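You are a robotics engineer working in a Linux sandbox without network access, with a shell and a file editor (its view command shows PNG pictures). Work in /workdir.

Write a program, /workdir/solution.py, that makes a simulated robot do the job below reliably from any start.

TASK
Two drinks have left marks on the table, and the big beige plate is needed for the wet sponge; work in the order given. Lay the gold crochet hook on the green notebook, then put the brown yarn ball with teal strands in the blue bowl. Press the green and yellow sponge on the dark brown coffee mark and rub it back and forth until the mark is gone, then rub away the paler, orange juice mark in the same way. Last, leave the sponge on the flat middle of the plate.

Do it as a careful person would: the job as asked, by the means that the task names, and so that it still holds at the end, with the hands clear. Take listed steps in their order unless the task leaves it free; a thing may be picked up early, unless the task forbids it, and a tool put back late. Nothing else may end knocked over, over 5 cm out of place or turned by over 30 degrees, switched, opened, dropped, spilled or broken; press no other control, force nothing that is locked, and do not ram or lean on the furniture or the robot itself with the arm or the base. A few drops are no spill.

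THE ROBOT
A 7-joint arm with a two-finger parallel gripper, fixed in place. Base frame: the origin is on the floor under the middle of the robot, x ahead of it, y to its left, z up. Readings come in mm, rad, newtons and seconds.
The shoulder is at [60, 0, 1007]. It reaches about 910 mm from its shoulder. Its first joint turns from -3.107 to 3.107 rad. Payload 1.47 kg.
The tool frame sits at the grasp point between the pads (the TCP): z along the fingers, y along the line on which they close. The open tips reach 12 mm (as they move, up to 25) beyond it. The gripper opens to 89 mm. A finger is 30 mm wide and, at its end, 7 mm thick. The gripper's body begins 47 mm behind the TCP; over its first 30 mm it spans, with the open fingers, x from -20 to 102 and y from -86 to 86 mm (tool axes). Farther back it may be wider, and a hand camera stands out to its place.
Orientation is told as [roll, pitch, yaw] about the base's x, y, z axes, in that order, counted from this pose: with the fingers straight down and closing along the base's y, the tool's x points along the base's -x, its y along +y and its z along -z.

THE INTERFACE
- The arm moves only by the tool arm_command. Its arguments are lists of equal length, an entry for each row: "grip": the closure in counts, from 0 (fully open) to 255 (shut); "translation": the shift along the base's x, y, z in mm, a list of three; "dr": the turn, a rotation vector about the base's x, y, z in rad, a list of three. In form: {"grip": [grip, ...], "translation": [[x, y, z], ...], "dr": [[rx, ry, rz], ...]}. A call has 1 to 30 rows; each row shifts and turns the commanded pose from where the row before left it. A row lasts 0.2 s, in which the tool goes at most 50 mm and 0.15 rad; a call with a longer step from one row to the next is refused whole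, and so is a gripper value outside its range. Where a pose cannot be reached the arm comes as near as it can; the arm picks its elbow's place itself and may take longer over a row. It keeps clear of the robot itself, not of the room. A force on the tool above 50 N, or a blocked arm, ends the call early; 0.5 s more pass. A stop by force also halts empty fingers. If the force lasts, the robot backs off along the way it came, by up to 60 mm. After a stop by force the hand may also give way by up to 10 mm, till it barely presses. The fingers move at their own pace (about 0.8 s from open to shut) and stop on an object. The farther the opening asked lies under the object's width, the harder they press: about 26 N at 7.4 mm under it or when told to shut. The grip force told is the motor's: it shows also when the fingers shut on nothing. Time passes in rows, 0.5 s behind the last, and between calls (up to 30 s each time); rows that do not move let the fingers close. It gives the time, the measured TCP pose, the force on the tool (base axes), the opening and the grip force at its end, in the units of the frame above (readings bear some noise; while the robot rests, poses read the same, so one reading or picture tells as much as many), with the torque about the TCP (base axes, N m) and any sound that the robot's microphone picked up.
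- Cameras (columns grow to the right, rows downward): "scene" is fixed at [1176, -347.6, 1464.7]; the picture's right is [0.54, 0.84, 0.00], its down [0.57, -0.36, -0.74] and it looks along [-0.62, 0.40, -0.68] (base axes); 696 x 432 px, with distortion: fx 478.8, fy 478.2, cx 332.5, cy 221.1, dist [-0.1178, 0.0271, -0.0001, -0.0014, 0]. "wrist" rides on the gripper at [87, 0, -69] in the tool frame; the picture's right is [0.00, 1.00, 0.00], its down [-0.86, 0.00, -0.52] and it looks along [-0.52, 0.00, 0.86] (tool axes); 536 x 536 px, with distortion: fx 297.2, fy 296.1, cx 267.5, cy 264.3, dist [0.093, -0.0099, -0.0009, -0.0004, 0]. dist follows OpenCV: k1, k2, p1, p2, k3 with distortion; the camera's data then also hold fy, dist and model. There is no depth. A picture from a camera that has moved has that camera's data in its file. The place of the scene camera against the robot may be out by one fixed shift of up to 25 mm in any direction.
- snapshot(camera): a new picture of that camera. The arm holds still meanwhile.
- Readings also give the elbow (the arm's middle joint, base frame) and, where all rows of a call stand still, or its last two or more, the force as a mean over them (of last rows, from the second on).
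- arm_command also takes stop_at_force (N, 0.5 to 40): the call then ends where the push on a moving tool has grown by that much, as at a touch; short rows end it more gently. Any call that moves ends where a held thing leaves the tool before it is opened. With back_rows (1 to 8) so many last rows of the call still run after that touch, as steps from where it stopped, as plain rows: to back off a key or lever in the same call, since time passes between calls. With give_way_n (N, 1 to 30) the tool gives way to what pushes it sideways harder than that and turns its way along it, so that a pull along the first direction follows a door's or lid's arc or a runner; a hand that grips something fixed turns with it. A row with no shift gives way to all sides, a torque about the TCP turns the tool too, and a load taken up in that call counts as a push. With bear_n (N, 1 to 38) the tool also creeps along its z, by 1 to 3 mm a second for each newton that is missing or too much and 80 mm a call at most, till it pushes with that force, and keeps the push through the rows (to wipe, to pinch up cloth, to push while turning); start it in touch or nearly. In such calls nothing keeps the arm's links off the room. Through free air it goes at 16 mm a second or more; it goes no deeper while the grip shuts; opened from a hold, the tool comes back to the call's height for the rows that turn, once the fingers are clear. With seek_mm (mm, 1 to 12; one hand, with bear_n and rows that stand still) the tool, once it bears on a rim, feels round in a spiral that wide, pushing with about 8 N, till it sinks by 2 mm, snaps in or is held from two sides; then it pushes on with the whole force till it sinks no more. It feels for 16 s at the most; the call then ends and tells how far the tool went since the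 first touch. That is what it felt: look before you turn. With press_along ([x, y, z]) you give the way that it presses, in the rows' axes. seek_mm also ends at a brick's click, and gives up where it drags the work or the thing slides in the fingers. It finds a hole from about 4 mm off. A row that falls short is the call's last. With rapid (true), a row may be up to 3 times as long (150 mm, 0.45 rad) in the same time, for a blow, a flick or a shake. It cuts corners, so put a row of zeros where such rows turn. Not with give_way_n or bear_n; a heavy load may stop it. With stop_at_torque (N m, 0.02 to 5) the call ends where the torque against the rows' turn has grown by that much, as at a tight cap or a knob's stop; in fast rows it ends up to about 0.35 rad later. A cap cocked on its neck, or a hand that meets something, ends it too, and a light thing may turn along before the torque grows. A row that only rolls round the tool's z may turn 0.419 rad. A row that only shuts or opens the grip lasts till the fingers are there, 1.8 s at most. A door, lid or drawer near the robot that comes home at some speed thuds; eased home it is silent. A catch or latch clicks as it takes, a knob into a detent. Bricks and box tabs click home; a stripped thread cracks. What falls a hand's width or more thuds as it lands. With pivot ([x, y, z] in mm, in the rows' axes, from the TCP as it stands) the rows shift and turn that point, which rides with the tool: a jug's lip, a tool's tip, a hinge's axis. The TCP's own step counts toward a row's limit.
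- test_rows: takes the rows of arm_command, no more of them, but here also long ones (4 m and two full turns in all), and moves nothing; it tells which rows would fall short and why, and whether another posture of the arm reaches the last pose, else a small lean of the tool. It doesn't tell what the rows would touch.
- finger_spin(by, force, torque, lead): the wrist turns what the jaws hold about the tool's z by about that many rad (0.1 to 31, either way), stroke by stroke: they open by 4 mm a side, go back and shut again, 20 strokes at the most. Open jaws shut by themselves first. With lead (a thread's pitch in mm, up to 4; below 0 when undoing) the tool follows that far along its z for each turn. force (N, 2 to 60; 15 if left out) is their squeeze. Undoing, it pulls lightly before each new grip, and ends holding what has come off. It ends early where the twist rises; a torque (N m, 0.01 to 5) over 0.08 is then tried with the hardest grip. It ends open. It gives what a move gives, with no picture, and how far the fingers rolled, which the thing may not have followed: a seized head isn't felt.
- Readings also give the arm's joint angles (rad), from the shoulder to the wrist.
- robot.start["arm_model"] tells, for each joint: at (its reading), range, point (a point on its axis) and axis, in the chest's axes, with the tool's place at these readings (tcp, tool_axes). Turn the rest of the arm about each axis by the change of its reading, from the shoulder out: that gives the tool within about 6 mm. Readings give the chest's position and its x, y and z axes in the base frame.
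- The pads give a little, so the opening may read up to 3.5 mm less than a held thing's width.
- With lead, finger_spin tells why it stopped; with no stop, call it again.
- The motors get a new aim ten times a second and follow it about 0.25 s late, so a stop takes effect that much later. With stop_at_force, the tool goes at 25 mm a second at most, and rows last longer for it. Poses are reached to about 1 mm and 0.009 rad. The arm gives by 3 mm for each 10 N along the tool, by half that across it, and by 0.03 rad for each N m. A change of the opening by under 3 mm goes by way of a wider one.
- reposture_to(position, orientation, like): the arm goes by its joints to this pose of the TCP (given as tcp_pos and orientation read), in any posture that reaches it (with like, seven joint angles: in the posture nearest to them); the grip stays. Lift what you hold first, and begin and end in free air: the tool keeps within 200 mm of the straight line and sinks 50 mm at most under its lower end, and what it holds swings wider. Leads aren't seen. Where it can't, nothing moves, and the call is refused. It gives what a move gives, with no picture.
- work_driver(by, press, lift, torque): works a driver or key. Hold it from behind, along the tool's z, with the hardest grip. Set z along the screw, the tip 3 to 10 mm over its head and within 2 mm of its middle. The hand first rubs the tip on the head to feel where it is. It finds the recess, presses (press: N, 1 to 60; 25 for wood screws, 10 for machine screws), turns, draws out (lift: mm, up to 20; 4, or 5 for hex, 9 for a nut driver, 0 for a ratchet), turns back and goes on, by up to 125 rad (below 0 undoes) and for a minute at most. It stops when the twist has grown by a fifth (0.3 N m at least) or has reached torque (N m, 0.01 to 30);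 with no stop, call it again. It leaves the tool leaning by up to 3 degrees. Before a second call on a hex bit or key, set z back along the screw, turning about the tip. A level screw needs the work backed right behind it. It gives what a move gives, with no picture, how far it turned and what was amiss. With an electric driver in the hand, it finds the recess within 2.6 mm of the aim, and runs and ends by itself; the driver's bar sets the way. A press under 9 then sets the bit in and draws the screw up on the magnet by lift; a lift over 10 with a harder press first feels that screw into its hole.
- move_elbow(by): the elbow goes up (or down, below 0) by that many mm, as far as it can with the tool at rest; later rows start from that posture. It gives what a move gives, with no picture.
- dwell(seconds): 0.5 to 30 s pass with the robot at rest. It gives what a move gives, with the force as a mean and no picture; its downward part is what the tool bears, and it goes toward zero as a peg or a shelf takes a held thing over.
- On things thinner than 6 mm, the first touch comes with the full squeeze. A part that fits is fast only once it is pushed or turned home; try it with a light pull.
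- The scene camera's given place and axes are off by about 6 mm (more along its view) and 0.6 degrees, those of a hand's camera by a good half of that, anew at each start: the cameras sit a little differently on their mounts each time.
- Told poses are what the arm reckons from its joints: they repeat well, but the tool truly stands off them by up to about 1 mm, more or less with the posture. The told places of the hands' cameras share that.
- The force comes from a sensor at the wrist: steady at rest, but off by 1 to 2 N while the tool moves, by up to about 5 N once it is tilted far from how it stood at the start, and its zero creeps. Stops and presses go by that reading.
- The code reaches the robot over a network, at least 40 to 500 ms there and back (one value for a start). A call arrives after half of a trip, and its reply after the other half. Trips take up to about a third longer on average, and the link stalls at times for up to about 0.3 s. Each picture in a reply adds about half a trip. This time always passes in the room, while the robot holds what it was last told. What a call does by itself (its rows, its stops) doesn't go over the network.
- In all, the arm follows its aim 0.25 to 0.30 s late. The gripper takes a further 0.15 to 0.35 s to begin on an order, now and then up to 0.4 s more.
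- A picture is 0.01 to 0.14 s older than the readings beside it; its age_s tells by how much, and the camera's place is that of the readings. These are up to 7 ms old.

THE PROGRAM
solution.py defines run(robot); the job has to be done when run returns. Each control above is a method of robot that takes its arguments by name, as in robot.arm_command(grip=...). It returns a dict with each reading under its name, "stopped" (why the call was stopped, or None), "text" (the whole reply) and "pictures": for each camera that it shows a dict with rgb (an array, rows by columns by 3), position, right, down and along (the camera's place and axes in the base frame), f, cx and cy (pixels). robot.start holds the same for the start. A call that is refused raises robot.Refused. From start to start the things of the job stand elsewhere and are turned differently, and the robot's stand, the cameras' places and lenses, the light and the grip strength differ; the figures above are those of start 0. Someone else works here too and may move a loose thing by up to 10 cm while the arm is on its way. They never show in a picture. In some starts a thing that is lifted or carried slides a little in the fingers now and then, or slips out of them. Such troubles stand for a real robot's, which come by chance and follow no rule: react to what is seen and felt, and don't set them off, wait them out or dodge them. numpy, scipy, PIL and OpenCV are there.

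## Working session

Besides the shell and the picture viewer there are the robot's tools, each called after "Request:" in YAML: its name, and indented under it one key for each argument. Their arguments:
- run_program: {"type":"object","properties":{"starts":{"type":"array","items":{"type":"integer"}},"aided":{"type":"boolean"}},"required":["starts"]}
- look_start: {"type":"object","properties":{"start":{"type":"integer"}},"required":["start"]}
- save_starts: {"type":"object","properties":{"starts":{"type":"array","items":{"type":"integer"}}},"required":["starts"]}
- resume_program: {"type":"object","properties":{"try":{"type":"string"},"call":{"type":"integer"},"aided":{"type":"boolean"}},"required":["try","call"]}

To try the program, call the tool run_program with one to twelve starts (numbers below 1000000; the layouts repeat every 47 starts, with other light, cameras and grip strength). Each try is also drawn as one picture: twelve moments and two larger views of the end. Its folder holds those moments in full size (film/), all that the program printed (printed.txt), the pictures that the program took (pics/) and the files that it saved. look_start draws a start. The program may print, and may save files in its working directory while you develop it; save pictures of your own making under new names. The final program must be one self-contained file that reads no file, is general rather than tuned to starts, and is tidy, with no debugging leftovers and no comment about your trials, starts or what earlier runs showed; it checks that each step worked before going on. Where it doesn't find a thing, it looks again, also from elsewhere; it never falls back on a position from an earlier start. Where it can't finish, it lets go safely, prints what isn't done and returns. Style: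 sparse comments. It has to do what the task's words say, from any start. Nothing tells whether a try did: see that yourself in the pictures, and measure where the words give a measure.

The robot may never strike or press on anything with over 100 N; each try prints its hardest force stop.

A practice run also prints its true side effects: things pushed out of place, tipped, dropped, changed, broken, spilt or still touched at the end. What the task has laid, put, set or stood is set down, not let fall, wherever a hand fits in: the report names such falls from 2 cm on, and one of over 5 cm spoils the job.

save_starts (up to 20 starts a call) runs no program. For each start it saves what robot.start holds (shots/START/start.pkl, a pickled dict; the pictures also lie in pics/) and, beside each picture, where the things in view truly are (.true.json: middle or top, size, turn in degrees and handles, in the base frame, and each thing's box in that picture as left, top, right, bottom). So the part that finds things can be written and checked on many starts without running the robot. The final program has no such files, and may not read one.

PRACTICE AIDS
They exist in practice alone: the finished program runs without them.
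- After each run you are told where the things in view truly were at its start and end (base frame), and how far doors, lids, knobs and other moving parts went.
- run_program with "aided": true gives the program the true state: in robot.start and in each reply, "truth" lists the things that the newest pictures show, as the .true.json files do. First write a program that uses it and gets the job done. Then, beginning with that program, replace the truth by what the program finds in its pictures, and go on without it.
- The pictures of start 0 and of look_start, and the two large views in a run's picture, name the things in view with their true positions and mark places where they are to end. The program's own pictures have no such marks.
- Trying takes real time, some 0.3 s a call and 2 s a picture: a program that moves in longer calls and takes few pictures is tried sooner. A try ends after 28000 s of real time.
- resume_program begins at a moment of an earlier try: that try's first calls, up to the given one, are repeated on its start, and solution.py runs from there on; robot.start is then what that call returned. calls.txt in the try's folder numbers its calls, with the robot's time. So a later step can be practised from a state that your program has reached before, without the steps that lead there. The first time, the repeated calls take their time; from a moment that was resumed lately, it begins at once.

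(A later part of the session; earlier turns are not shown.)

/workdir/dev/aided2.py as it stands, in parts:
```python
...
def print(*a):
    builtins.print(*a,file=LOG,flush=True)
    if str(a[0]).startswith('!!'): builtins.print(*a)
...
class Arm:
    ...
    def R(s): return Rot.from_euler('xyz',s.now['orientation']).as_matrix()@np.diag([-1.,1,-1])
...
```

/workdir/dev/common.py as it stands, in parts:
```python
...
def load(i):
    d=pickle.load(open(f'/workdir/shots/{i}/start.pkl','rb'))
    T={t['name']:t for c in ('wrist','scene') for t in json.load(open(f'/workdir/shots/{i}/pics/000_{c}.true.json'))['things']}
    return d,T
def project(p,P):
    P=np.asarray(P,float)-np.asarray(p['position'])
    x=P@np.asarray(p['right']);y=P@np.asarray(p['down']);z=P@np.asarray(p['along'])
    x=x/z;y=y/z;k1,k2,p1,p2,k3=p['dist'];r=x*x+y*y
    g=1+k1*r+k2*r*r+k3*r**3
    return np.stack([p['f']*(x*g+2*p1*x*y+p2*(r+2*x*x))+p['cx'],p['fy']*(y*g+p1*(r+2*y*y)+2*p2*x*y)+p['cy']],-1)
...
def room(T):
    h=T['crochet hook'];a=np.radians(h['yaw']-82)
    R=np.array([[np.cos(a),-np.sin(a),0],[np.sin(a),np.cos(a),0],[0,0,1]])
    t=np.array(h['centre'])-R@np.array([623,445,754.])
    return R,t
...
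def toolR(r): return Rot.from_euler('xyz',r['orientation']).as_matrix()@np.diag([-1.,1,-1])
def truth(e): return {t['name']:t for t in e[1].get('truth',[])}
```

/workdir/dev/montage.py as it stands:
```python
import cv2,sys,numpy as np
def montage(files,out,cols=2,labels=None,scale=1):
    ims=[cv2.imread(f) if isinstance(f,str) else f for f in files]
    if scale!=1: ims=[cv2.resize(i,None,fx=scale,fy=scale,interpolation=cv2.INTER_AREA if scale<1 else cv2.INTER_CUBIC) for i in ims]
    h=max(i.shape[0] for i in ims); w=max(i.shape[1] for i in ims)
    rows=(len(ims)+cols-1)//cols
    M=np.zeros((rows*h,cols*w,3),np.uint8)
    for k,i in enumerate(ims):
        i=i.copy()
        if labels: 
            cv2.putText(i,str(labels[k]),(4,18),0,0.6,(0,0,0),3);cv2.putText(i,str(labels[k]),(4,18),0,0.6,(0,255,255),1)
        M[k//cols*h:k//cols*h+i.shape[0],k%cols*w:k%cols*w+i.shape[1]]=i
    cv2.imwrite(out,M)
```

View /workdir/viz/a.png

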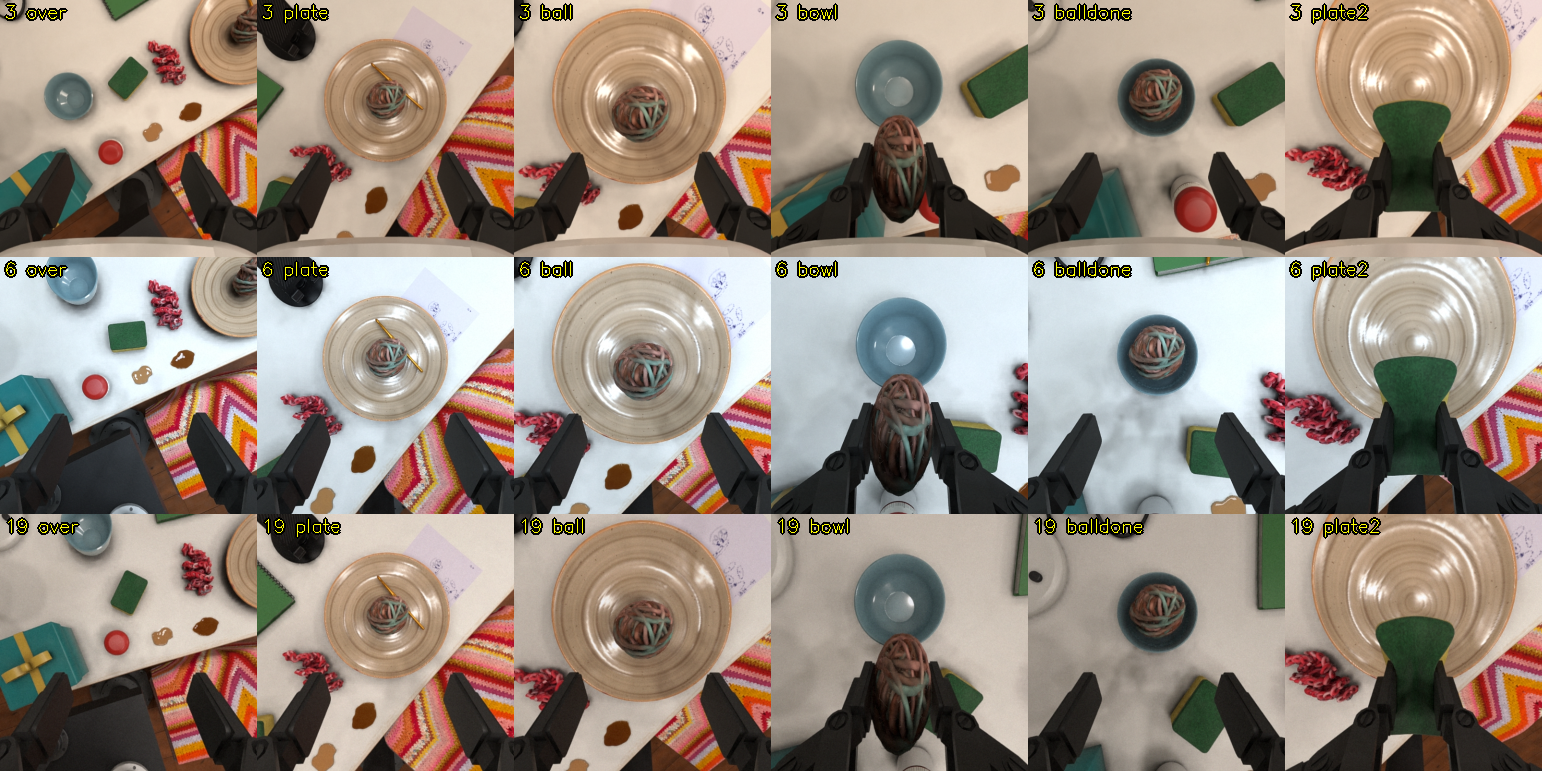

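```bash
cd /workdir; cat > dev/colors.py <<'E'
import sys; sys.path.insert(0,'/workdir/dev')
from common import *
def cast(rgb):
    im=cv2.blur(rgb,(5,5)).reshape(-1,3).astype(float);im=im[im.max(1)<250];m=im.min(1)
    s=im[m>=np.percentile(m,85)];return np.median(s/s[:,1:2],0)
def hsv(rgb,c):
    im=cv2.GaussianBlur(rgb.astype(np.float32),(0,0),0.8)/c.astype(np.float32);im/=np.percentile(im.min(2),92)
    return cv2.cvtColor(im.astype(np.float32),cv2.COLOR_RGB2HSV)
S={}
rng=np.random.default_rng(0)
def disc(c,r0,r1,z,n=300):
    a=rng.uniform(0,6.28,n);r=np.sqrt(rng.uniform(r0*r0,r1*r1,n));return np.c_[c[0]+r*np.cos(a),c[1]+r*np.sin(a),np.full(n,z)]
def add(k,H,p,P):
    uv=np.round(project(p,P)).astype(int);ok=(uv[:,0]>0)&(uv[:,0]<H.shape[1])&(uv[:,1]>0)&(uv[:,1]<(300 if H.shape[0]==536 else 432))
    S.setdefault(k,[]).append(H[uv[ok,1],uv[ok,0]])
at=lambda t:np.array(t.get('centre',t.get('top')))
for f in sorted(glob.glob('runs/00[78]*/log.pkl')):
    L=pickle.load(open(f,'rb'));R,t=room(truth(L[0]));W=lambda x,y:R@[x,y,0]+t
    c=cast([e for e in L if e[0]=='plate'][0][1]['pictures']['wrist']['rgb'])
    for e in L[1:]:
        if 'wrist' not in e[1]['pictures']: continue
        p=e[1]['pictures']['wrist'];T=truth(e)
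        if e[0] not in('plate','ball0','ball','bowl','sponge0','sponge','marks','hookdone','hook','balldone'): continue
        H=hsv(p['rgb'],c)
        if e[0] in('ball0','ball'):
            b=at(T['yarn ball']);add('ball',H,p,disc(b,0,28,800));add('plate',H,p,disc(W(579,447),85,120,760));add('plate near ball',H,p,disc(b,43,50,788));add('plate shadow',H,p,disc(W(579,447),138,146,767))
        if e[0]=='bowl': add('bowl',H,p,disc(at(T['bead bowl']),0,48,791))
        if e[0]=='balldone': add('bowl full',H,p,disc(at(T['bead bowl']),48,53,791));add('ball in bowl',H,p,disc(at(T['yarn ball']),0,28,800))
        if e[0] in('sponge0','sponge'): add('sponge',H,p,disc(at(T['sponge']),0,24,772))
        if e[0]=='marks': add('coffee',H,p,disc(W(373,330),0,14,740));add('juice',H,p,disc(W(255,337),0,12,740));add('table',H,p,disc(W(312,335),0,18,740));add('spiral',H,p,disc(W(390,480),0,25,775))
        if e[0]=='hookdone': add('nb',H,p,disc(at(T['pattern notebook']),30,65,753))
        if e[0] in('hook','hookdone'):
            q=H[:290,255:280].reshape(-1,3);S.setdefault('hook',[]).append(q[(q[:,1]>.6)&(q[:,0]<60)])
for i in range(32):
    d,T=load(i);R,t=room(T);W=lambda x,y:R@[x,y,0]+t;p=d['pictures']['scene'];H=hsv(p['rgb'],cast(p['rgb']))
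    add('S plate',H,p,disc(W(579,447),85,105,760));add('S nb',H,p,disc(at(T['pattern notebook']),0,45,753));add('S sponge',H,p,disc(at(T['sponge']),0,12,772));add('S table',H,p,disc(W(750,600),0,40,740))
    if 'bead bowl' in T: add('S bowl',H,p,disc(at(T['bead bowl']),0,35,780))
    add('S ball',H,p,disc(at(T['yarn ball']),0,22,788));add('S box',H,p,disc(W(-30,375),0,50,830))
for k,v in S.items():
    v=np.concatenate(v);h=(v[:,0]+60)%360-60
    print('%-16s'%k,'H',np.percentile(h,[2,10,25,50,75,90,98]).round().astype(int),'S',np.percentile(v[:,1],[2,10,50,90,98]).round(2),'V',np.percentile(v[:,2],[2,50,98]).round(2))
E
python3 dev/colors.py
```

```text
hook             H [30 33 35 37 39 41 46] S [0.61 0.66 0.76 0.84 0.88] V [0.35 0.69 1.03]
nb               H [ 39 106 121 124 126 127 129] S [0.11 0.27 0.33 0.38 0.73] V [0.43 0.55 0.91]
ball             H [  9  12  16  20  74 147 160] S [0.07 0.09 0.29 0.44 0.52] V [0.2  0.47 0.76]
plate            H [ 25  28  30  31  32  32 158] S [0.03 0.13 0.24 0.28 0.32] V [0.62 0.8  1.11]
plate near ball  H [ 17  26  28  30  31  32 193] S [0.02 0.1  0.23 0.28 0.32] V [0.48 0.72 1.1 ]
plate shadow     H [-35  10  31  71 250 255 274] S [0.   0.   0.01 0.09 0.12] V [0.76 0.98 1.08]
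bowl             H [ 14 194 195 197 198 199 202] S [0.11 0.18 0.28 0.32 0.4 ] V [0.37 0.51 0.85]
bowl full        H [188 192 194 196 198 199 202] S [0.16 0.2  0.25 0.28 0.31] V [0.21 0.31 0.58]
ball in bowl     H [  9  12  16  23  92 151 160] S [0.07 0.09 0.27 0.44 0.52] V [0.19 0.46 0.77]
coffee           H [17 26 27 27 28 28 39] S [0.02 0.3  0.83 0.87 0.89] V [0.46 0.49 1.  ]
juice            H [28 29 29 29 30 30 55] S [0.01 0.27 0.52 0.54 0.55] V [0.66 0.73 1.  ]
table            H [-46  12  79 182 223 255 284] S [0.   0.   0.   0.01 0.01] V [1.03 1.04 1.07]
spiral           H [-10  -8  -7  -6  -5  -3  51] S [0.01 0.26 0.6  0.79 0.89] V [0.19 0.69 0.99]
sponge           H [128 130 132 133 135 136 137] S [0.4  0.42 0.45 0.48 0.5 ] V [0.27 0.35 0.4 ]
S plate          H [26 29 30 31 31 32 38] S [0.08 0.18 0.25 0.29 0.34] V [0.6  0.81 1.02]
S nb             H [110 120 122 123 125 126 128] S [0.16 0.27 0.37 0.42 0.44] V [0.49 0.54 0.76]
S sponge         H [129 131 132 133 135 136 137] S [0.31 0.33 0.37 0.41 0.42] V [0.34 0.39 0.42]
S table          H [-48 -11  60 202 233 264 290] S [0.   0.   0.01 0.03 0.09] V [0.93 1.02 1.13]
S ball           H [ 11  13  16  18  24  64 138] S [0.07 0.1  0.33 0.43 0.49] V [0.29 0.48 0.74]
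S box            H [ 42  44  52 177 182 183 183] S [0.03 0.31 0.59 0.65 0.7 ] V [0.27 0.49 0.82]
S bowl           H [192 195 196 197 198 200 202] S [0.14 0.18 0.27 0.3  0.31] V [0.44 0.59 0.85]
```

```bash
cd /workdir
cat > dev/part1.py <<'E'
"""Clears the plate, rubs two drink marks off the table and leaves the sponge on the plate.

Lengths are in mm and angles in rad, in the robot's base frame.
"""
from itertools import product
from types import SimpleNamespace as Thing

import cv2
import numpy as np
from scipy import ndimage
from scipy.spatial.transform import Rotation

UP = np.array([0.0, 0.0, 1.0])
DESK_HEIGHT = 740.0  # a first guess only: the table is measured before anything is touched
WORK_RADIUS = 1000.0

PLATE_RADIUS, PLATE_FLAT, PLATE_FLOOR, PLATE_RIM = 130.0, 70.0, 9.0, 26.0
BOWL_RADIUS, BOWL_FLOOR, BOWL_RIM = 57.0, 7.0, 50.0
BALL_RADIUS = 39.0
HOOK_LENGTH, HOOK_RADIUS = 153.0, 3.0
NOTEBOOK_SIZE = (210.0, 148.0, 13.0)
SPONGE_SIZE = (96.0, 66.0, 32.0)

# Ranges of hue, saturation and value, with the table top as white.
TINTS = {
    "beige": ((22, 40), (0.14, 0.60), (0.45, 9)),
    "blue": ((186, 210), (0.12, 0.48), (0.15, 9)),
    "green": ((100, 142), (0.20, 0.75), (0.18, 0.85)),
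    "yellow": ((43, 68), (0.35, 0.90), (0.30, 9)),
    "gold": ((27, 50), (0.52, 1.00), (0.25, 9)),
    "brown": ((3, 24), (0.14, 0.62), (0.08, 0.95)),
    "teal": ((60, 178), (0.05, 0.30), (0.15, 0.95)),
    "stain": ((18, 48), (0.25, 1.00), (0.25, 9)),
    "white": ((0, 360), (0.00, 0.11), (0.55, 9)),
}


def wrap(angle):
    return (angle + np.pi) % (2 * np.pi) - np.pi


def unit(angle):
    return np.array([np.cos(angle), np.sin(angle), 0.0])


def level(point, z):
    return np.array([point[0], point[1], z], float)


def apart(a, b):
    return float(np.hypot(a[0] - b[0], a[1] - b[1]))


def ring(inner, outer):
    n = int(np.ceil(outer))
    r = np.hypot(*np.mgrid[-n:n + 1, -n:n + 1])
    return ((r >= inner) & (r <= outer)).astype(np.uint8)


def colour_cast(rgb):
    """The colour of the table top, which is the brightest large surface in view."""
    pixels = cv2.blur(rgb, (5, 5)).reshape(-1, 3).astype(np.float32) + 1
    pixels = pixels[pixels.max(1) <= max(250, np.median(pixels.max(1)))]
    bright = pixels[pixels.min(1) >= np.percentile(pixels.min(1), 85)]
    return np.median(bright / bright[:, 1:2], axis=0)


class View:
    """A picture with its camera's geometry and its colours balanced."""

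    def __init__(self, picture, cast=None, shift=0.0, hidden=()):
        self.eye = np.array(picture["position"], float) + shift
        self.axes = np.array([picture[k] for k in ("right", "down", "along")], float)
        self.focal = np.array([picture["f"], picture.get("fy", picture["f"])], float)
        self.middle = np.array([picture["cx"], picture["cy"]], float)
        self.dist = np.array(picture.get("dist", [0] * 5), float)
        raw = np.asarray(picture["rgb"])
        self.cast = colour_cast(raw) if cast is None else cast
        self.glare = raw.max(2) >= 253
        rgb = cv2.GaussianBlur(raw.astype(np.float32), (0, 0), 0.8) / self.cast
        self.rgb = (rgb / max(np.percentile(rgb.min(2), 92), 1.0)).astype(np.float32)
        self.hsv = cv2.cvtColor(self.rgb, cv2.COLOR_RGB2HSV)
        self.clear = np.ones(raw.shape[:2], np.float32)
        for solid in hidden:
            pixels = self.project(solid, wide=True)
            cv2.fillConvexPoly(self.clear, cv2.convexHull(pixels.astype(np.int32)), 0)

    def tint(self, *names):
        masks = [cv2.inRange(self.hsv, *zip(*TINTS[name])) > 0 for name in names]
        return np.any(masks, axis=0) * self.clear

    def project(self, points, wide=False):
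        local = (np.asarray(points, float) - self.eye) @ self.axes.T
        depth = np.maximum(local[..., 2], 1.0)
        x, y = local[..., 0] / depth, local[..., 1] / depth
        k1, k2, p1, p2, k3 = self.dist
        r2 = np.minimum(x * x + y * y, 2.0)
        gain = 1 + k1 * r2 + k2 * r2 ** 2 + k3 * r2 ** 3
        bent = np.stack([x * gain + 2 * p1 * x * y + p2 * (r2 + 2 * x * x),
                         y * gain + p1 * (r2 + 2 * y * y) + 2 * p2 * x * y], -1)
        pixels = bent * self.focal + self.middle
        if not wide:
            pixels[r2 >= 2.0] = -10
        return pixels.astype(np.float32)

    def sample(self, image, points):
        """The image's values where these points (a 2-D array of them) show; 0 outside."""
        return cv2.remap(image, self.project(points), None, cv2.INTER_LINEAR)

    def slide(self, point, z):
        """The point at height z on the line of sight through the given point."""
        return self.eye + (point - self.eye) * (z - self.eye[2]) / (point[2] - self.eye[2])

    def plan(self, z, finest=0.0):
        """A level grid of points at height z over all that is in view and near the robot."""
        x, y = np.mgrid[-WORK_RADIUS:WORK_RADIUS:20, -WORK_RADIUS:WORK_RADIUS:20]
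        coarse = np.dstack([x, y, np.full(x.shape, z)])
        seen = coarse[(self.sample(self.clear, coarse) > 0) & (np.hypot(x, y) < WORK_RADIUS)]
        seen = seen if len(seen) else coarse[:1, 0]
        step = max(np.median(np.linalg.norm(seen - self.eye, axis=1)) / self.focal[0] / 1.3, finest)
        low, high = seen.min(0) - 40, seen.max(0) + 40
        x, y = np.meshgrid(np.arange(low[0], high[0], step), np.arange(low[1], high[1], step))
        return np.dstack([x, y, np.full(x.shape, z)]), step


def share(mask, clear, kernel):
    """Round each cell: the share of the visible cells that are in the mask, and the share visible."""
    kernel = kernel.astype(np.float32) / kernel.sum()
    seen = cv2.filter2D(clear, -1, kernel, borderType=cv2.BORDER_CONSTANT)
    return cv2.filter2D(mask, -1, kernel, borderType=cv2.BORDER_CONSTANT) / np.maximum(seen, 0.05), seen


def fit_outline(view, mask, centre, radius, normal=UP, free=False):
    """Fits a circle to the mask's outer edge. Returns centre, radius and the share of it that was seen."""
    u = np.cross(normal, [0.0, 1.0, 0.0])
    u /= np.linalg.norm(u)
    turn = np.linspace(0, 2 * np.pi, 120, endpoint=False)
    flat = np.stack([np.cos(turn), np.sin(turn)], 1)
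    basis = np.array([u, np.cross(normal, u)])
    seen = 0.0
    for reach in (0.3 * radius, 12.0, 9.0):
        r = radius + np.arange(-reach - 4, reach + 4, 0.25)
        points = centre + (flat @ basis)[:, None] * r[:, None]
        total = np.cumsum(view.sample(mask, points), axis=1)
        inside = (total[:, 16:-16] - total[:, :-32]) / 16
        outside = (total[:, -1:] - total[:, 16:-16]) / np.arange(len(r) - 17, 15, -1)
        step = inside - np.maximum(outside, (total[:, 32:] - total[:, 16:-16]) / 16)
        good = (step.max(1) > 0.5) & (view.sample(view.clear, points).min(1) > 0.9)
        if good.sum() < 15:
            continue
        edge = r[16:-16][np.argmax(step + 0.002 * r[16:-16] >= (step.max(1) + 0.002 * r[16])[:, None], 1)]
        edge = r[16:-16][step.argmax(1)]
        spots = flat[good] * edge[good, None]
        offset = np.zeros(2)
        for scale in (10, 6, 4, 3, 2, 2, 2, 2):
            arms = spots - offset
            length = np.linalg.norm(arms, axis=1)
            miss = length - radius
            weight = 1 / (1 + (miss / scale) ** 2)
            slopes = np.c_[arms / length[:, None], np.full(len(arms), float(free))]
            change = np.linalg.lstsq(slopes * weight[:, None], miss * weight, rcond=0.02)[0]
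            offset, radius = offset + change[:2], radius + change[2]
        centre, seen = centre + offset @ basis, float((abs(miss) < 4).sum() / len(turn))
    return centre, radius, seen


def find_dish(view, tint, z, radius, free=False):
    grid, step = view.plan(z, radius / 30)
    tinted = view.tint(tint)
    mask, clear = view.sample(tinted, grid), view.sample(view.clear, grid)
    inner, seen_inner = share(mask, clear, ring(0.70 * radius / step, 0.95 * radius / step))
    outer, seen_outer = share(mask, clear, ring(1.10 * radius / step, 1.35 * radius / step))
    score = (inner - outer) * np.minimum(1, 0.6 + seen_inner) * (np.minimum(seen_inner, seen_outer) > 0.2)
    best = np.unravel_index(score.argmax(), score.shape)
    if score[best] < 0.45:
        return None
    centre, size, seen = fit_outline(view, tinted, grid[best], radius, free=free)
    if seen < 0.2 or abs(size / radius - 1) > 0.25:
        return None
    return Thing(centre=centre, radius=size, seen=seen, whole=seen > 0.5)


def find_ball(view, ground):
    """`ground` gives the height of what lies under a point."""
    grid, step = view.plan(ground(None) + BALL_RADIUS + 5, 2.0)
    clear, yarn = view.sample(view.clear, grid), view.tint("brown", "teal")
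    core = ring(0, 0.85 * BALL_RADIUS / step)
    filled, seen = share(view.sample(yarn, grid), clear, core)
    teal = share(view.sample(view.tint("teal"), grid), clear, core)[0]
    around = share(view.sample(yarn, grid), clear, ring(1.3 * BALL_RADIUS / step, 1.7 * BALL_RADIUS / step))[0]
    value = view.sample(view.hsv[..., 2] * yarn, grid)
    bright = share(value, clear, core)[0] / np.maximum(filled, 0.01)
    score = (filled - around) * ((teal > 0.03) & (teal < 0.6 * filled) & (seen > 0.6) & (bright > 0.3))
    best = np.unravel_index(score.argmax(), score.shape)
    if score[best] < 0.45:
        return None
    centre = grid[best]
    sight = (view.eye - centre) / np.linalg.norm(view.eye - centre)
    gap = ring(0, max(1.5, 4 * view.focal[0] / np.linalg.norm(view.eye - centre)))
    solid = cv2.morphologyEx(yarn, cv2.MORPH_CLOSE, gap)
    centre, size, seen = fit_outline(view, solid, centre, BALL_RADIUS, sight, free=True)
    if not 0.75 < size / BALL_RADIUS < 1.3:
        return None
    return Thing(centre=view.slide(centre, ground(centre) + BALL_RADIUS), radius=size, seen=seen, whole=seen > 0.5)


def find_slab(view, tint, table, size):
    """The top face of a flat box of this colour and size."""
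    grid, step = view.plan(table + size[2], 0.6)
    mask = (view.sample(view.tint(tint), grid) > 0.5).astype(np.uint8)
    mask = cv2.morphologyEx(mask, cv2.MORPH_OPEN, ring(0, 3 / step))
    mask = cv2.morphologyEx(mask, cv2.MORPH_CLOSE, ring(0, 12 / step))
    unseen = cv2.dilate((view.sample(view.clear, grid) < 0.5).astype(np.uint8), ring(0, 3 / step))
    found = []
    for outline in cv2.findContours(mask, cv2.RETR_EXTERNAL, cv2.CHAIN_APPROX_NONE)[0]:
        (x, y), sides, angle = cv2.minAreaRect(outline)
        length, width = (max(sides) + 1) * step, (min(sides) + 1) * step
        area = cv2.contourArea(outline) * step ** 2 / (size[0] * size[1])
        cut = unseen[outline[:, 0, 1], outline[:, 0, 0]].mean()
        miss = max(abs(length / size[0] - 1), abs(width / size[1] - 1))
        if area > 0.35 and length < 1.35 * size[0] and width < 1.35 * size[1]:
            found.append(Thing(centre=grid[0, 0] + [x * step, y * step, 0], sides=(length, width),
                               angle=np.radians(angle) + (np.pi / 2 if sides[1] > sides[0] else 0),
                               miss=miss + cut, whole=miss < 0.1 and cut < 0.2))
    return min(found, key=lambda slab: slab.miss, default=None)


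def find_hook(view, ground, near=None):
    """A thin straight gold line of about the hook's length, with plate, table or notebook beside it."""
    grid, step = view.plan(ground(near) + HOOK_RADIUS, 0.5)
    gold = (view.sample(view.tint("gold"), grid) > 0.4).astype(np.uint8)
    gold[cv2.dilate(cv2.morphologyEx(gold, cv2.MORPH_OPEN, ring(0, 8 / step)), ring(0, 4 / step)) > 0] = 0
    backing = view.tint("beige", "white", "green")
    gold[share(view.sample(backing, grid), view.sample(view.clear, grid), ring(7 / step, 14 / step))[0] < 0.3] = 0
    count, labels = cv2.connectedComponents(gold)
    everything = grid[gold > 0]
    best = None
    for label in np.flatnonzero(np.bincount(labels.ravel())[1:] * step ** 2 > 60) + 1:
        points = grid[labels == label]
        for slack in (7.0, 5.0, 5.0):
            middle = points.mean(0)
            axis = np.linalg.svd(points - middle, full_matrices=False)[2][0]
            side = np.cross(UP, axis)
            own = (points - middle) @ axis
            run = (everything - middle) @ axis
            points = everything[(abs((everything - middle) @ side) < slack)
                                & (run < own.min() + HOOK_LENGTH + 15) & (run > own.max() - HOOK_LENGTH - 15)]
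            if len(points) < 10:
                break
        else:
            run = np.sort((points - middle) @ axis)
            length = run[-1] - run[0] + step
            covered = len(np.unique(np.floor(run / 3))) * 3.0
            width = len(points) * step ** 2 / covered
            line = middle + np.linspace(run[0], run[-1], 60)[:, None] * axis
            flanks = view.sample(backing, np.array([line + 11 * side, line - 11 * side])).mean(1)
            beyond = view.sample(view.tint("gold"), np.array([[line[0] - k * axis, line[-1] + k * axis]
                                                              for k in range(8, 30)])).mean()
            if (covered > 55 and 3.2 < width < 10 and flanks.max() > 0.65 and flanks.min() > 0.2
                    and beyond < 0.2 and (best is None or covered > best.covered)):
                ends = [view.slide(end, ground(end) + HOOK_RADIUS) for end in (line[0], line[-1])]
                best = Thing(centre=np.mean(ends, 0), ends=ends, covered=covered, width=width, length=length,
                             whole=abs(length - HOOK_LENGTH) < 12)
    return best


def find_marks(view, table):
    """Brownish patches with bare table all round them, the darkest first."""
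    grid, step = view.plan(table, 0.8)
    stain = cv2.morphologyEx((view.sample(view.tint("stain"), grid) > 0.5).astype(np.uint8),
                             cv2.MORPH_CLOSE, ring(0, 5 / step))
    white, value = view.sample(view.tint("white"), grid), view.sample(view.rgb.mean(2), grid)
    labels, count = ndimage.label(ndimage.binary_fill_holes(stain))
    marks = []
    for label in range(1, count + 1):
        patch = (labels == label).astype(np.uint8)
        if not 300 < patch.sum() * step ** 2 < 9000:
            continue
        border = cv2.dilate(patch, ring(0, 12 / step)) > cv2.dilate(patch, ring(0, 5 / step))
        thick = cv2.erode(patch, ring(0, 7 / step)) > 0
        if thick.any() and white[border].mean() > 0.85:
            points = grid[patch > 0]
            marks.append(Thing(centre=points.mean(0), points=points, value=float(np.median(value[thick]))))
    return sorted(marks, key=lambda mark: mark.value)


def corners(x, y, z):
    return np.array(list(product(x, y, z)), float)


def tip_reach(opening):
    """How far the fingertips lie beyond the TCP: their linkage swings them forward as they close."""
    return np.sqrt(55.0 ** 2 - (opening / 2 - 9.0) ** 2) - 30.0


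def hand_solids(opening, margin=0.0):
    """The gripper as convex point sets in the tool frame."""
    tip, half = tip_reach(opening) + margin, opening / 2
    solids = [corners((-38 - margin, 38 + margin), (-60, 60), (-55, -47 + margin))]
    for side in (1, -1):
        x = (-15 - margin, 15 + margin)
        inner = side * (half - margin)
        solids.append(corners(x, (inner, side * (half + 7 + margin)), (tip - 20, tip)))
        solids.append(corners(x, (inner, side * (half + 13 + margin)), (tip - 50, tip - 18)))
        solids.append(np.r_[corners(x, (inner, side * (half + 22 + margin)), (tip - 42,)),
                            corners(x, (0, side * (half + 55 + margin)), (-50,))])
    return solids
E
cat > dev/evalvis.py <<'E'
import sys,time; sys.path.insert(0,'/workdir/dev')
from common import *
import part1 as V
from collections import defaultdict
E=defaultdict(list)
at=lambda t:np.array(t.get('centre',t.get('top')),float)
def mkview(e,cast,held=None):
    R=toolR(e[2]);p=np.array(e[2]['tcp_pos']);w=e[2]['opening']
    S=V.hand_solids(w,4)
    if held=='ball': S.append(V.corners((-42,42),(-w/2-3,w/2+3),(-25,50)))
    if held=='sponge': S.append(V.corners((-60,62),(-38,38),(-8,55)))
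    return V.View(e[1]['pictures']['wrist'],cast,hidden=[s@R.T+p for s in S])
def grounder(T0):
    R,t=room(T0);pl=R@[579,447,0]+t;nb=at(T0['pattern notebook'])
    def g(p):
        if p is None: return 740.
        r=V.apart(p,pl)
        if r<130: return 749+max(0,r-70)*17/60
        return 753. if V.apart(p,nb)<95 else 740.
    return g,pl
def rec(k,f,true,tag):
    if f is None: E[k].append((tag,None));return
    E[k].append((tag,np.r_[(f.centre-true)[:2],f.whole,getattr(f,'radius',getattr(f,'length',0)),getattr(f,'seen',getattr(f,'width',0)),getattr(f,'sides',(0,0))]))
def report():
    for k,v in E.items():
        a=np.array([x for _,x in v if x is not None]);miss=[t for t,x in v if x is None]
        if not len(a): print(k,'none found',len(v));continue
        d=np.hypot(a[:,0],a[:,1]);w=a[:,2]>0
        print('%-16s n%d err med %.1f max %.1f(%s) whole %d'%(k,len(v),np.median(d),d.max(),[t for t,x in v if x is not None][d.argmax()],w.sum()),' '.join('%.1f..%.1f'%(a[:,j].min(),a[:,j].max()) if j!=4 else '%.2f..%.2f'%(a[:,j].min(),a[:,j].max()) for j in range(3,7) if a[:,j].any()),'MISS '+str(miss[:8]) if miss else '')
if __name__=='__main__':
  t0=time.time()
  if 's' in sys.argv[1]:
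    for i in range(32):
        d,T=load(i);v=V.View(d['pictures']['scene']);g,pl=grounder(T)
        p=V.find_dish(v,'beige',766,130);rec('S plate',p,pl,i)
        v=V.View(d['pictures']['scene'],shift=V.level(pl-p.centre,0))
        if 'bead bowl' in T: rec('S bowl',V.find_dish(v,'blue',790,57),at(T['bead bowl']),i)
        rec('S nb',V.find_slab(v,'green',740,V.NOTEBOOK_SIZE),at(T['pattern notebook']),i)
        rec('S sponge',V.find_slab(v,'green',740,V.SPONGE_SIZE),at(T['sponge']),i)
        rec('S ball',V.find_ball(v,g),at(T['yarn ball']),i);rec('S hook',V.find_hook(v,g,pl),at(T['crochet hook']),i)
        m=V.find_marks(v,740);R,t=room(T)
        for k,q in enumerate(([373,330,0],[255,337,0])):
            f=m[k] if len(m)==2 else None
            if f: f.whole=1;f.radius=f.value*100
            rec('S mark%d'%k,f,R@q+t,(i,len(m)))
  if 'w' in sys.argv[1]:
    for f in sorted(glob.glob('/workdir/runs/00[78]*/log.pkl')):
        L=pickle.load(open(f,'rb'));T0=truth(L[0]);g,pl=grounder(T0);s=f.split('start')[1].split('/')[0];R,t=room(T0)
        cast=V.colour_cast([e for e in L if e[0]=='plate'][0][1]['pictures']['wrist']['rgb'])
        for k,e in enumerate(L[1:],1):
            n=e[0];T=truth(e);tag=f'{s}.{k}'
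            if 'wrist' not in e[1]['pictures'] or n=='mark': continue
            v=mkview(e,cast,'ball' if n in('bowl','bowl2','bowl3') else 'sponge' if n in('plate2','plate3') else None)
            if n in('plate','ball0','end'): rec('plate free '+n,V.find_dish(v,'beige',766,130,True),pl,tag)
            if n in('plate2','plate3'): rec('plate '+n,V.find_dish(v,'beige',766,130),pl,tag)
            if n in('plate','ball0','ball','ball2','hook','hook2','balldone') and 'yarn ball' in T: rec('ball '+n,V.find_ball(v,g),at(T['yarn ball']),tag)
            if n in('plate','hook','hook2','hookdone','lost'): rec('hook '+n,V.find_hook(v,g,at(T['crochet hook'])),at(T['crochet hook']),tag)
            if n in('bowl','bowl2','bowl3','balldone'): rec('bowl '+n,V.find_dish(v,'blue',790,57),at(T['bead bowl']),tag)
            if n in('nb0','nb','nb2','hookdone'): rec('nb '+n,V.find_slab(v,'green',740,V.NOTEBOOK_SIZE),at(T['pattern notebook']),tag)
            if n in('sponge0','sponge','sponge2','end'): rec('sponge '+n,V.find_slab(v,'green',749 if n=='end' else 740,V.SPONGE_SIZE),at(T['sponge']),tag)
            if n in('marks','sponge0','balldone','end','ball0'):
                h=V.find_hook(v,g)
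                if h and ('crochet hook' not in T or V.apart(h.centre,at(T['crochet hook']))>60): print('false hook',tag,n,h.length,h.width)
            if n in('marks','hookdone','end'):
                b=V.find_ball(v,g)
                if b and ('yarn ball' not in T or V.apart(b.centre,at(T['yarn ball']))>30): print('false ball',tag,n)
            if n=='marks':
                m=V.find_marks(v,740)
                for j,q in enumerate(([373,330,0],[255,337,0])):
                    x=m[j] if len(m)==2 else None
                    if x: x.whole=1;x.radius=x.value*100
                    rec('mark%d'%j,x,R@q+t,(tag,len(m)))
  report();print(time.time()-t0)
E
sed -i '/edge = r\[16:-16\]\[np.argmax(step + 0.002/d' dev/part1.py; python3 dev/evalvis.py s & python3 dev/evalvis.py w > /tmp/w.txt; wait; cat /tmp/w.txt
```

```text
S plate          n32 err med 13.1 max 26.4(18) whole 29 130.0..130.0 0.46..0.99 
S nb             n32 err med 6.4 max 16.9(15) whole 32 211.7..225.8 148.6..158.6 
S sponge         n32 err med 4.7 max 14.8(5) whole 32 91.7..98.3 61.7..68.6 
S ball           n32 err med 5.2 max 628.4(17) whole 32 36.7..41.4 0.53..0.97 
S hook           n32 err med 4.5 max 342.5(31) whole 21 62.1..156.2 4.41..9.81 
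S mark0          n32 err med 11.4 max 15.5((3, 2)) whole 32 21.4..27.8 
S mark1          n32 err med 12.3 max 16.7((7, 2)) whole 32 47.7..58.0 
S bowl           n30 err med 5.9 max 25.0(1) whole 30 57.0..57.0 0.59..1.00 
42.28018307685852
false hook 2.35 marks 92.51857637236442 6.334341985888929
false hook 3.24 balldone 168.54980164666136 6.802936178746999
false hook 3.26 marks 93.5511439128716 9.293076940791531
false hook 5.26 marks 157.18773167832964 4.326288677891102
false hook 6.14 ball0 69.8091830537583 3.2007310886177383
false hook 6.26 marks 93.22245147327482 5.690294340936133
false hook 12.26 marks 61.64237054323159 6.689650237520358
false hook 14.26 marks 93.36677068835132 8.75529190486948
false hook 16.26 marks 87.58750024428191 5.714520989022296
false hook 19.26 marks 95.74984506010937 8.905063496046537
false hook 21.26 marks 87.04582825188605 4.096177958710152
false hook 22.35 marks 168.86617125797468 4.996262719255533
false hook 23.36 sponge0 146.33159746202077 4.6179351095301895
false hook 8.35 marks 90.29479410657395 7.135116902604468
plate free plate n12 err med 3.8 max 5.4(23.3) whole 12 127.0..132.1 0.97..1.00 
ball plate       n12 err med 3.7 max 5.7(16.3) whole 12 37.4..39.5 0.84..0.97 
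hook plate       n12 err med 48.9 max 52.8(22.3) whole 2 155.6..247.7 4.91..5.96 
ball hook        n16 err med 4.4 max 7.1(22.13) whole 15 38.7..43.2 0.68..0.99 MISS ['2.13']
hook hook        n16 err med 3.0 max 4.7(5.4) whole 11 149.0..158.5 5.69..6.17 MISS ['2.4', '21.4', '22.4', '22.13', '8.4']
ball hook2       n16 err med 3.7 max 8.2(8.14) whole 15 37.9..43.1 0.62..0.97 MISS ['2.14']
hook hook2       n16 err med 3.1 max 5.2(16.5) whole 15 148.9..160.4 5.52..6.24 MISS ['22.14']
nb nb0           n16 err med 7.4 max 36.4(6.7) whole 3 158.5..212.2 83.5..151.2 MISS ['22.7', '23.7', '8.7']
nb nb            n16 err med 3.6 max 6.3(8.9) whole 14 195.3..212.2 144.0..151.4 
nb nb2           n16 err med 3.7 max 5.5(23.19) whole 2 200.5..213.8 142.5..152.5 
hook lost        n4 err med 3.5 max 4.6(23.12) whole 4 147.4..155.6 5.56..6.32 
hook hookdone    n12 err med 3.6 max 4.8(14.12) whole 12 148.5..155.8 5.59..6.34 
nb hookdone      n12 err med 3.4 max 5.8(23.21) whole 11 202.5..212.6 144.2..151.1 
plate free ball0 n12 err med 4.1 max 5.4(12.14) whole 12 126.7..132.4 0.90..0.95 
ball ball0       n12 err med 3.5 max 5.6(23.23) whole 12 37.7..39.9 0.92..0.98 
ball ball        n12 err med 3.1 max 5.1(5.15) whole 12 39.0..41.7 0.93..1.00 
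ball ball2       n12 err med 3.5 max 4.8(23.25) whole 12 39.7..43.5 0.87..1.00 
bowl bowl        n12 err med 3.4 max 6.2(14.20) whole 12 57.0..57.0 0.61..0.66 
bowl bowl2 none found 12
bowl bowl3       n12 err med 2.9 max 6.6(14.22) whole 0 57.0..57.0 0.21..0.26 MISS ['5.22', '6.22', '16.22', '19.22', '21.22', '22.31', '8.31']
ball balldone    n12 err med 2.8 max 5.2(23.33) whole 12 37.9..41.1 0.90..1.00 
bowl balldone    n12 err med 2.9 max 4.5(14.24) whole 12 57.0..57.0 1.00..1.00 
mark0            n12 err med 12.5 max 18.8(('14.26', 2)) whole 12 25.6..28.6 
mark1            n12 err med 13.8 max 19.3(('14.26', 2)) whole 12 52.7..54.9 
sponge sponge0   n12 err med 3.7 max 4.9(14.27) whole 12 89.7..96.0 61.0..65.7 
sponge sponge    n12 err med 2.8 max 4.9(14.28) whole 12 90.4..96.8 61.5..66.1 
sponge sponge2   n12 err med 2.8 max 5.2(14.29) whole 12 88.8..97.8 60.8..66.5 
plate plate2     n12 err med 5.0 max 12.5(16.42) whole 0 130.0..130.0 0.23..0.28 
plate plate3     n12 err med 4.1 max 8.8(16.43) whole 0 130.0..130.0 0.22..0.35 MISS ['19.43', '22.52']
plate free end   n12 err med 3.8 max 5.7(23.53) whole 12 126.7..132.3 0.90..0.95 
sponge end       n12 err med 3.8 max 4.7(23.53) whole 12 90.2..96.0 62.0..65.6 
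50.46508455276489
```

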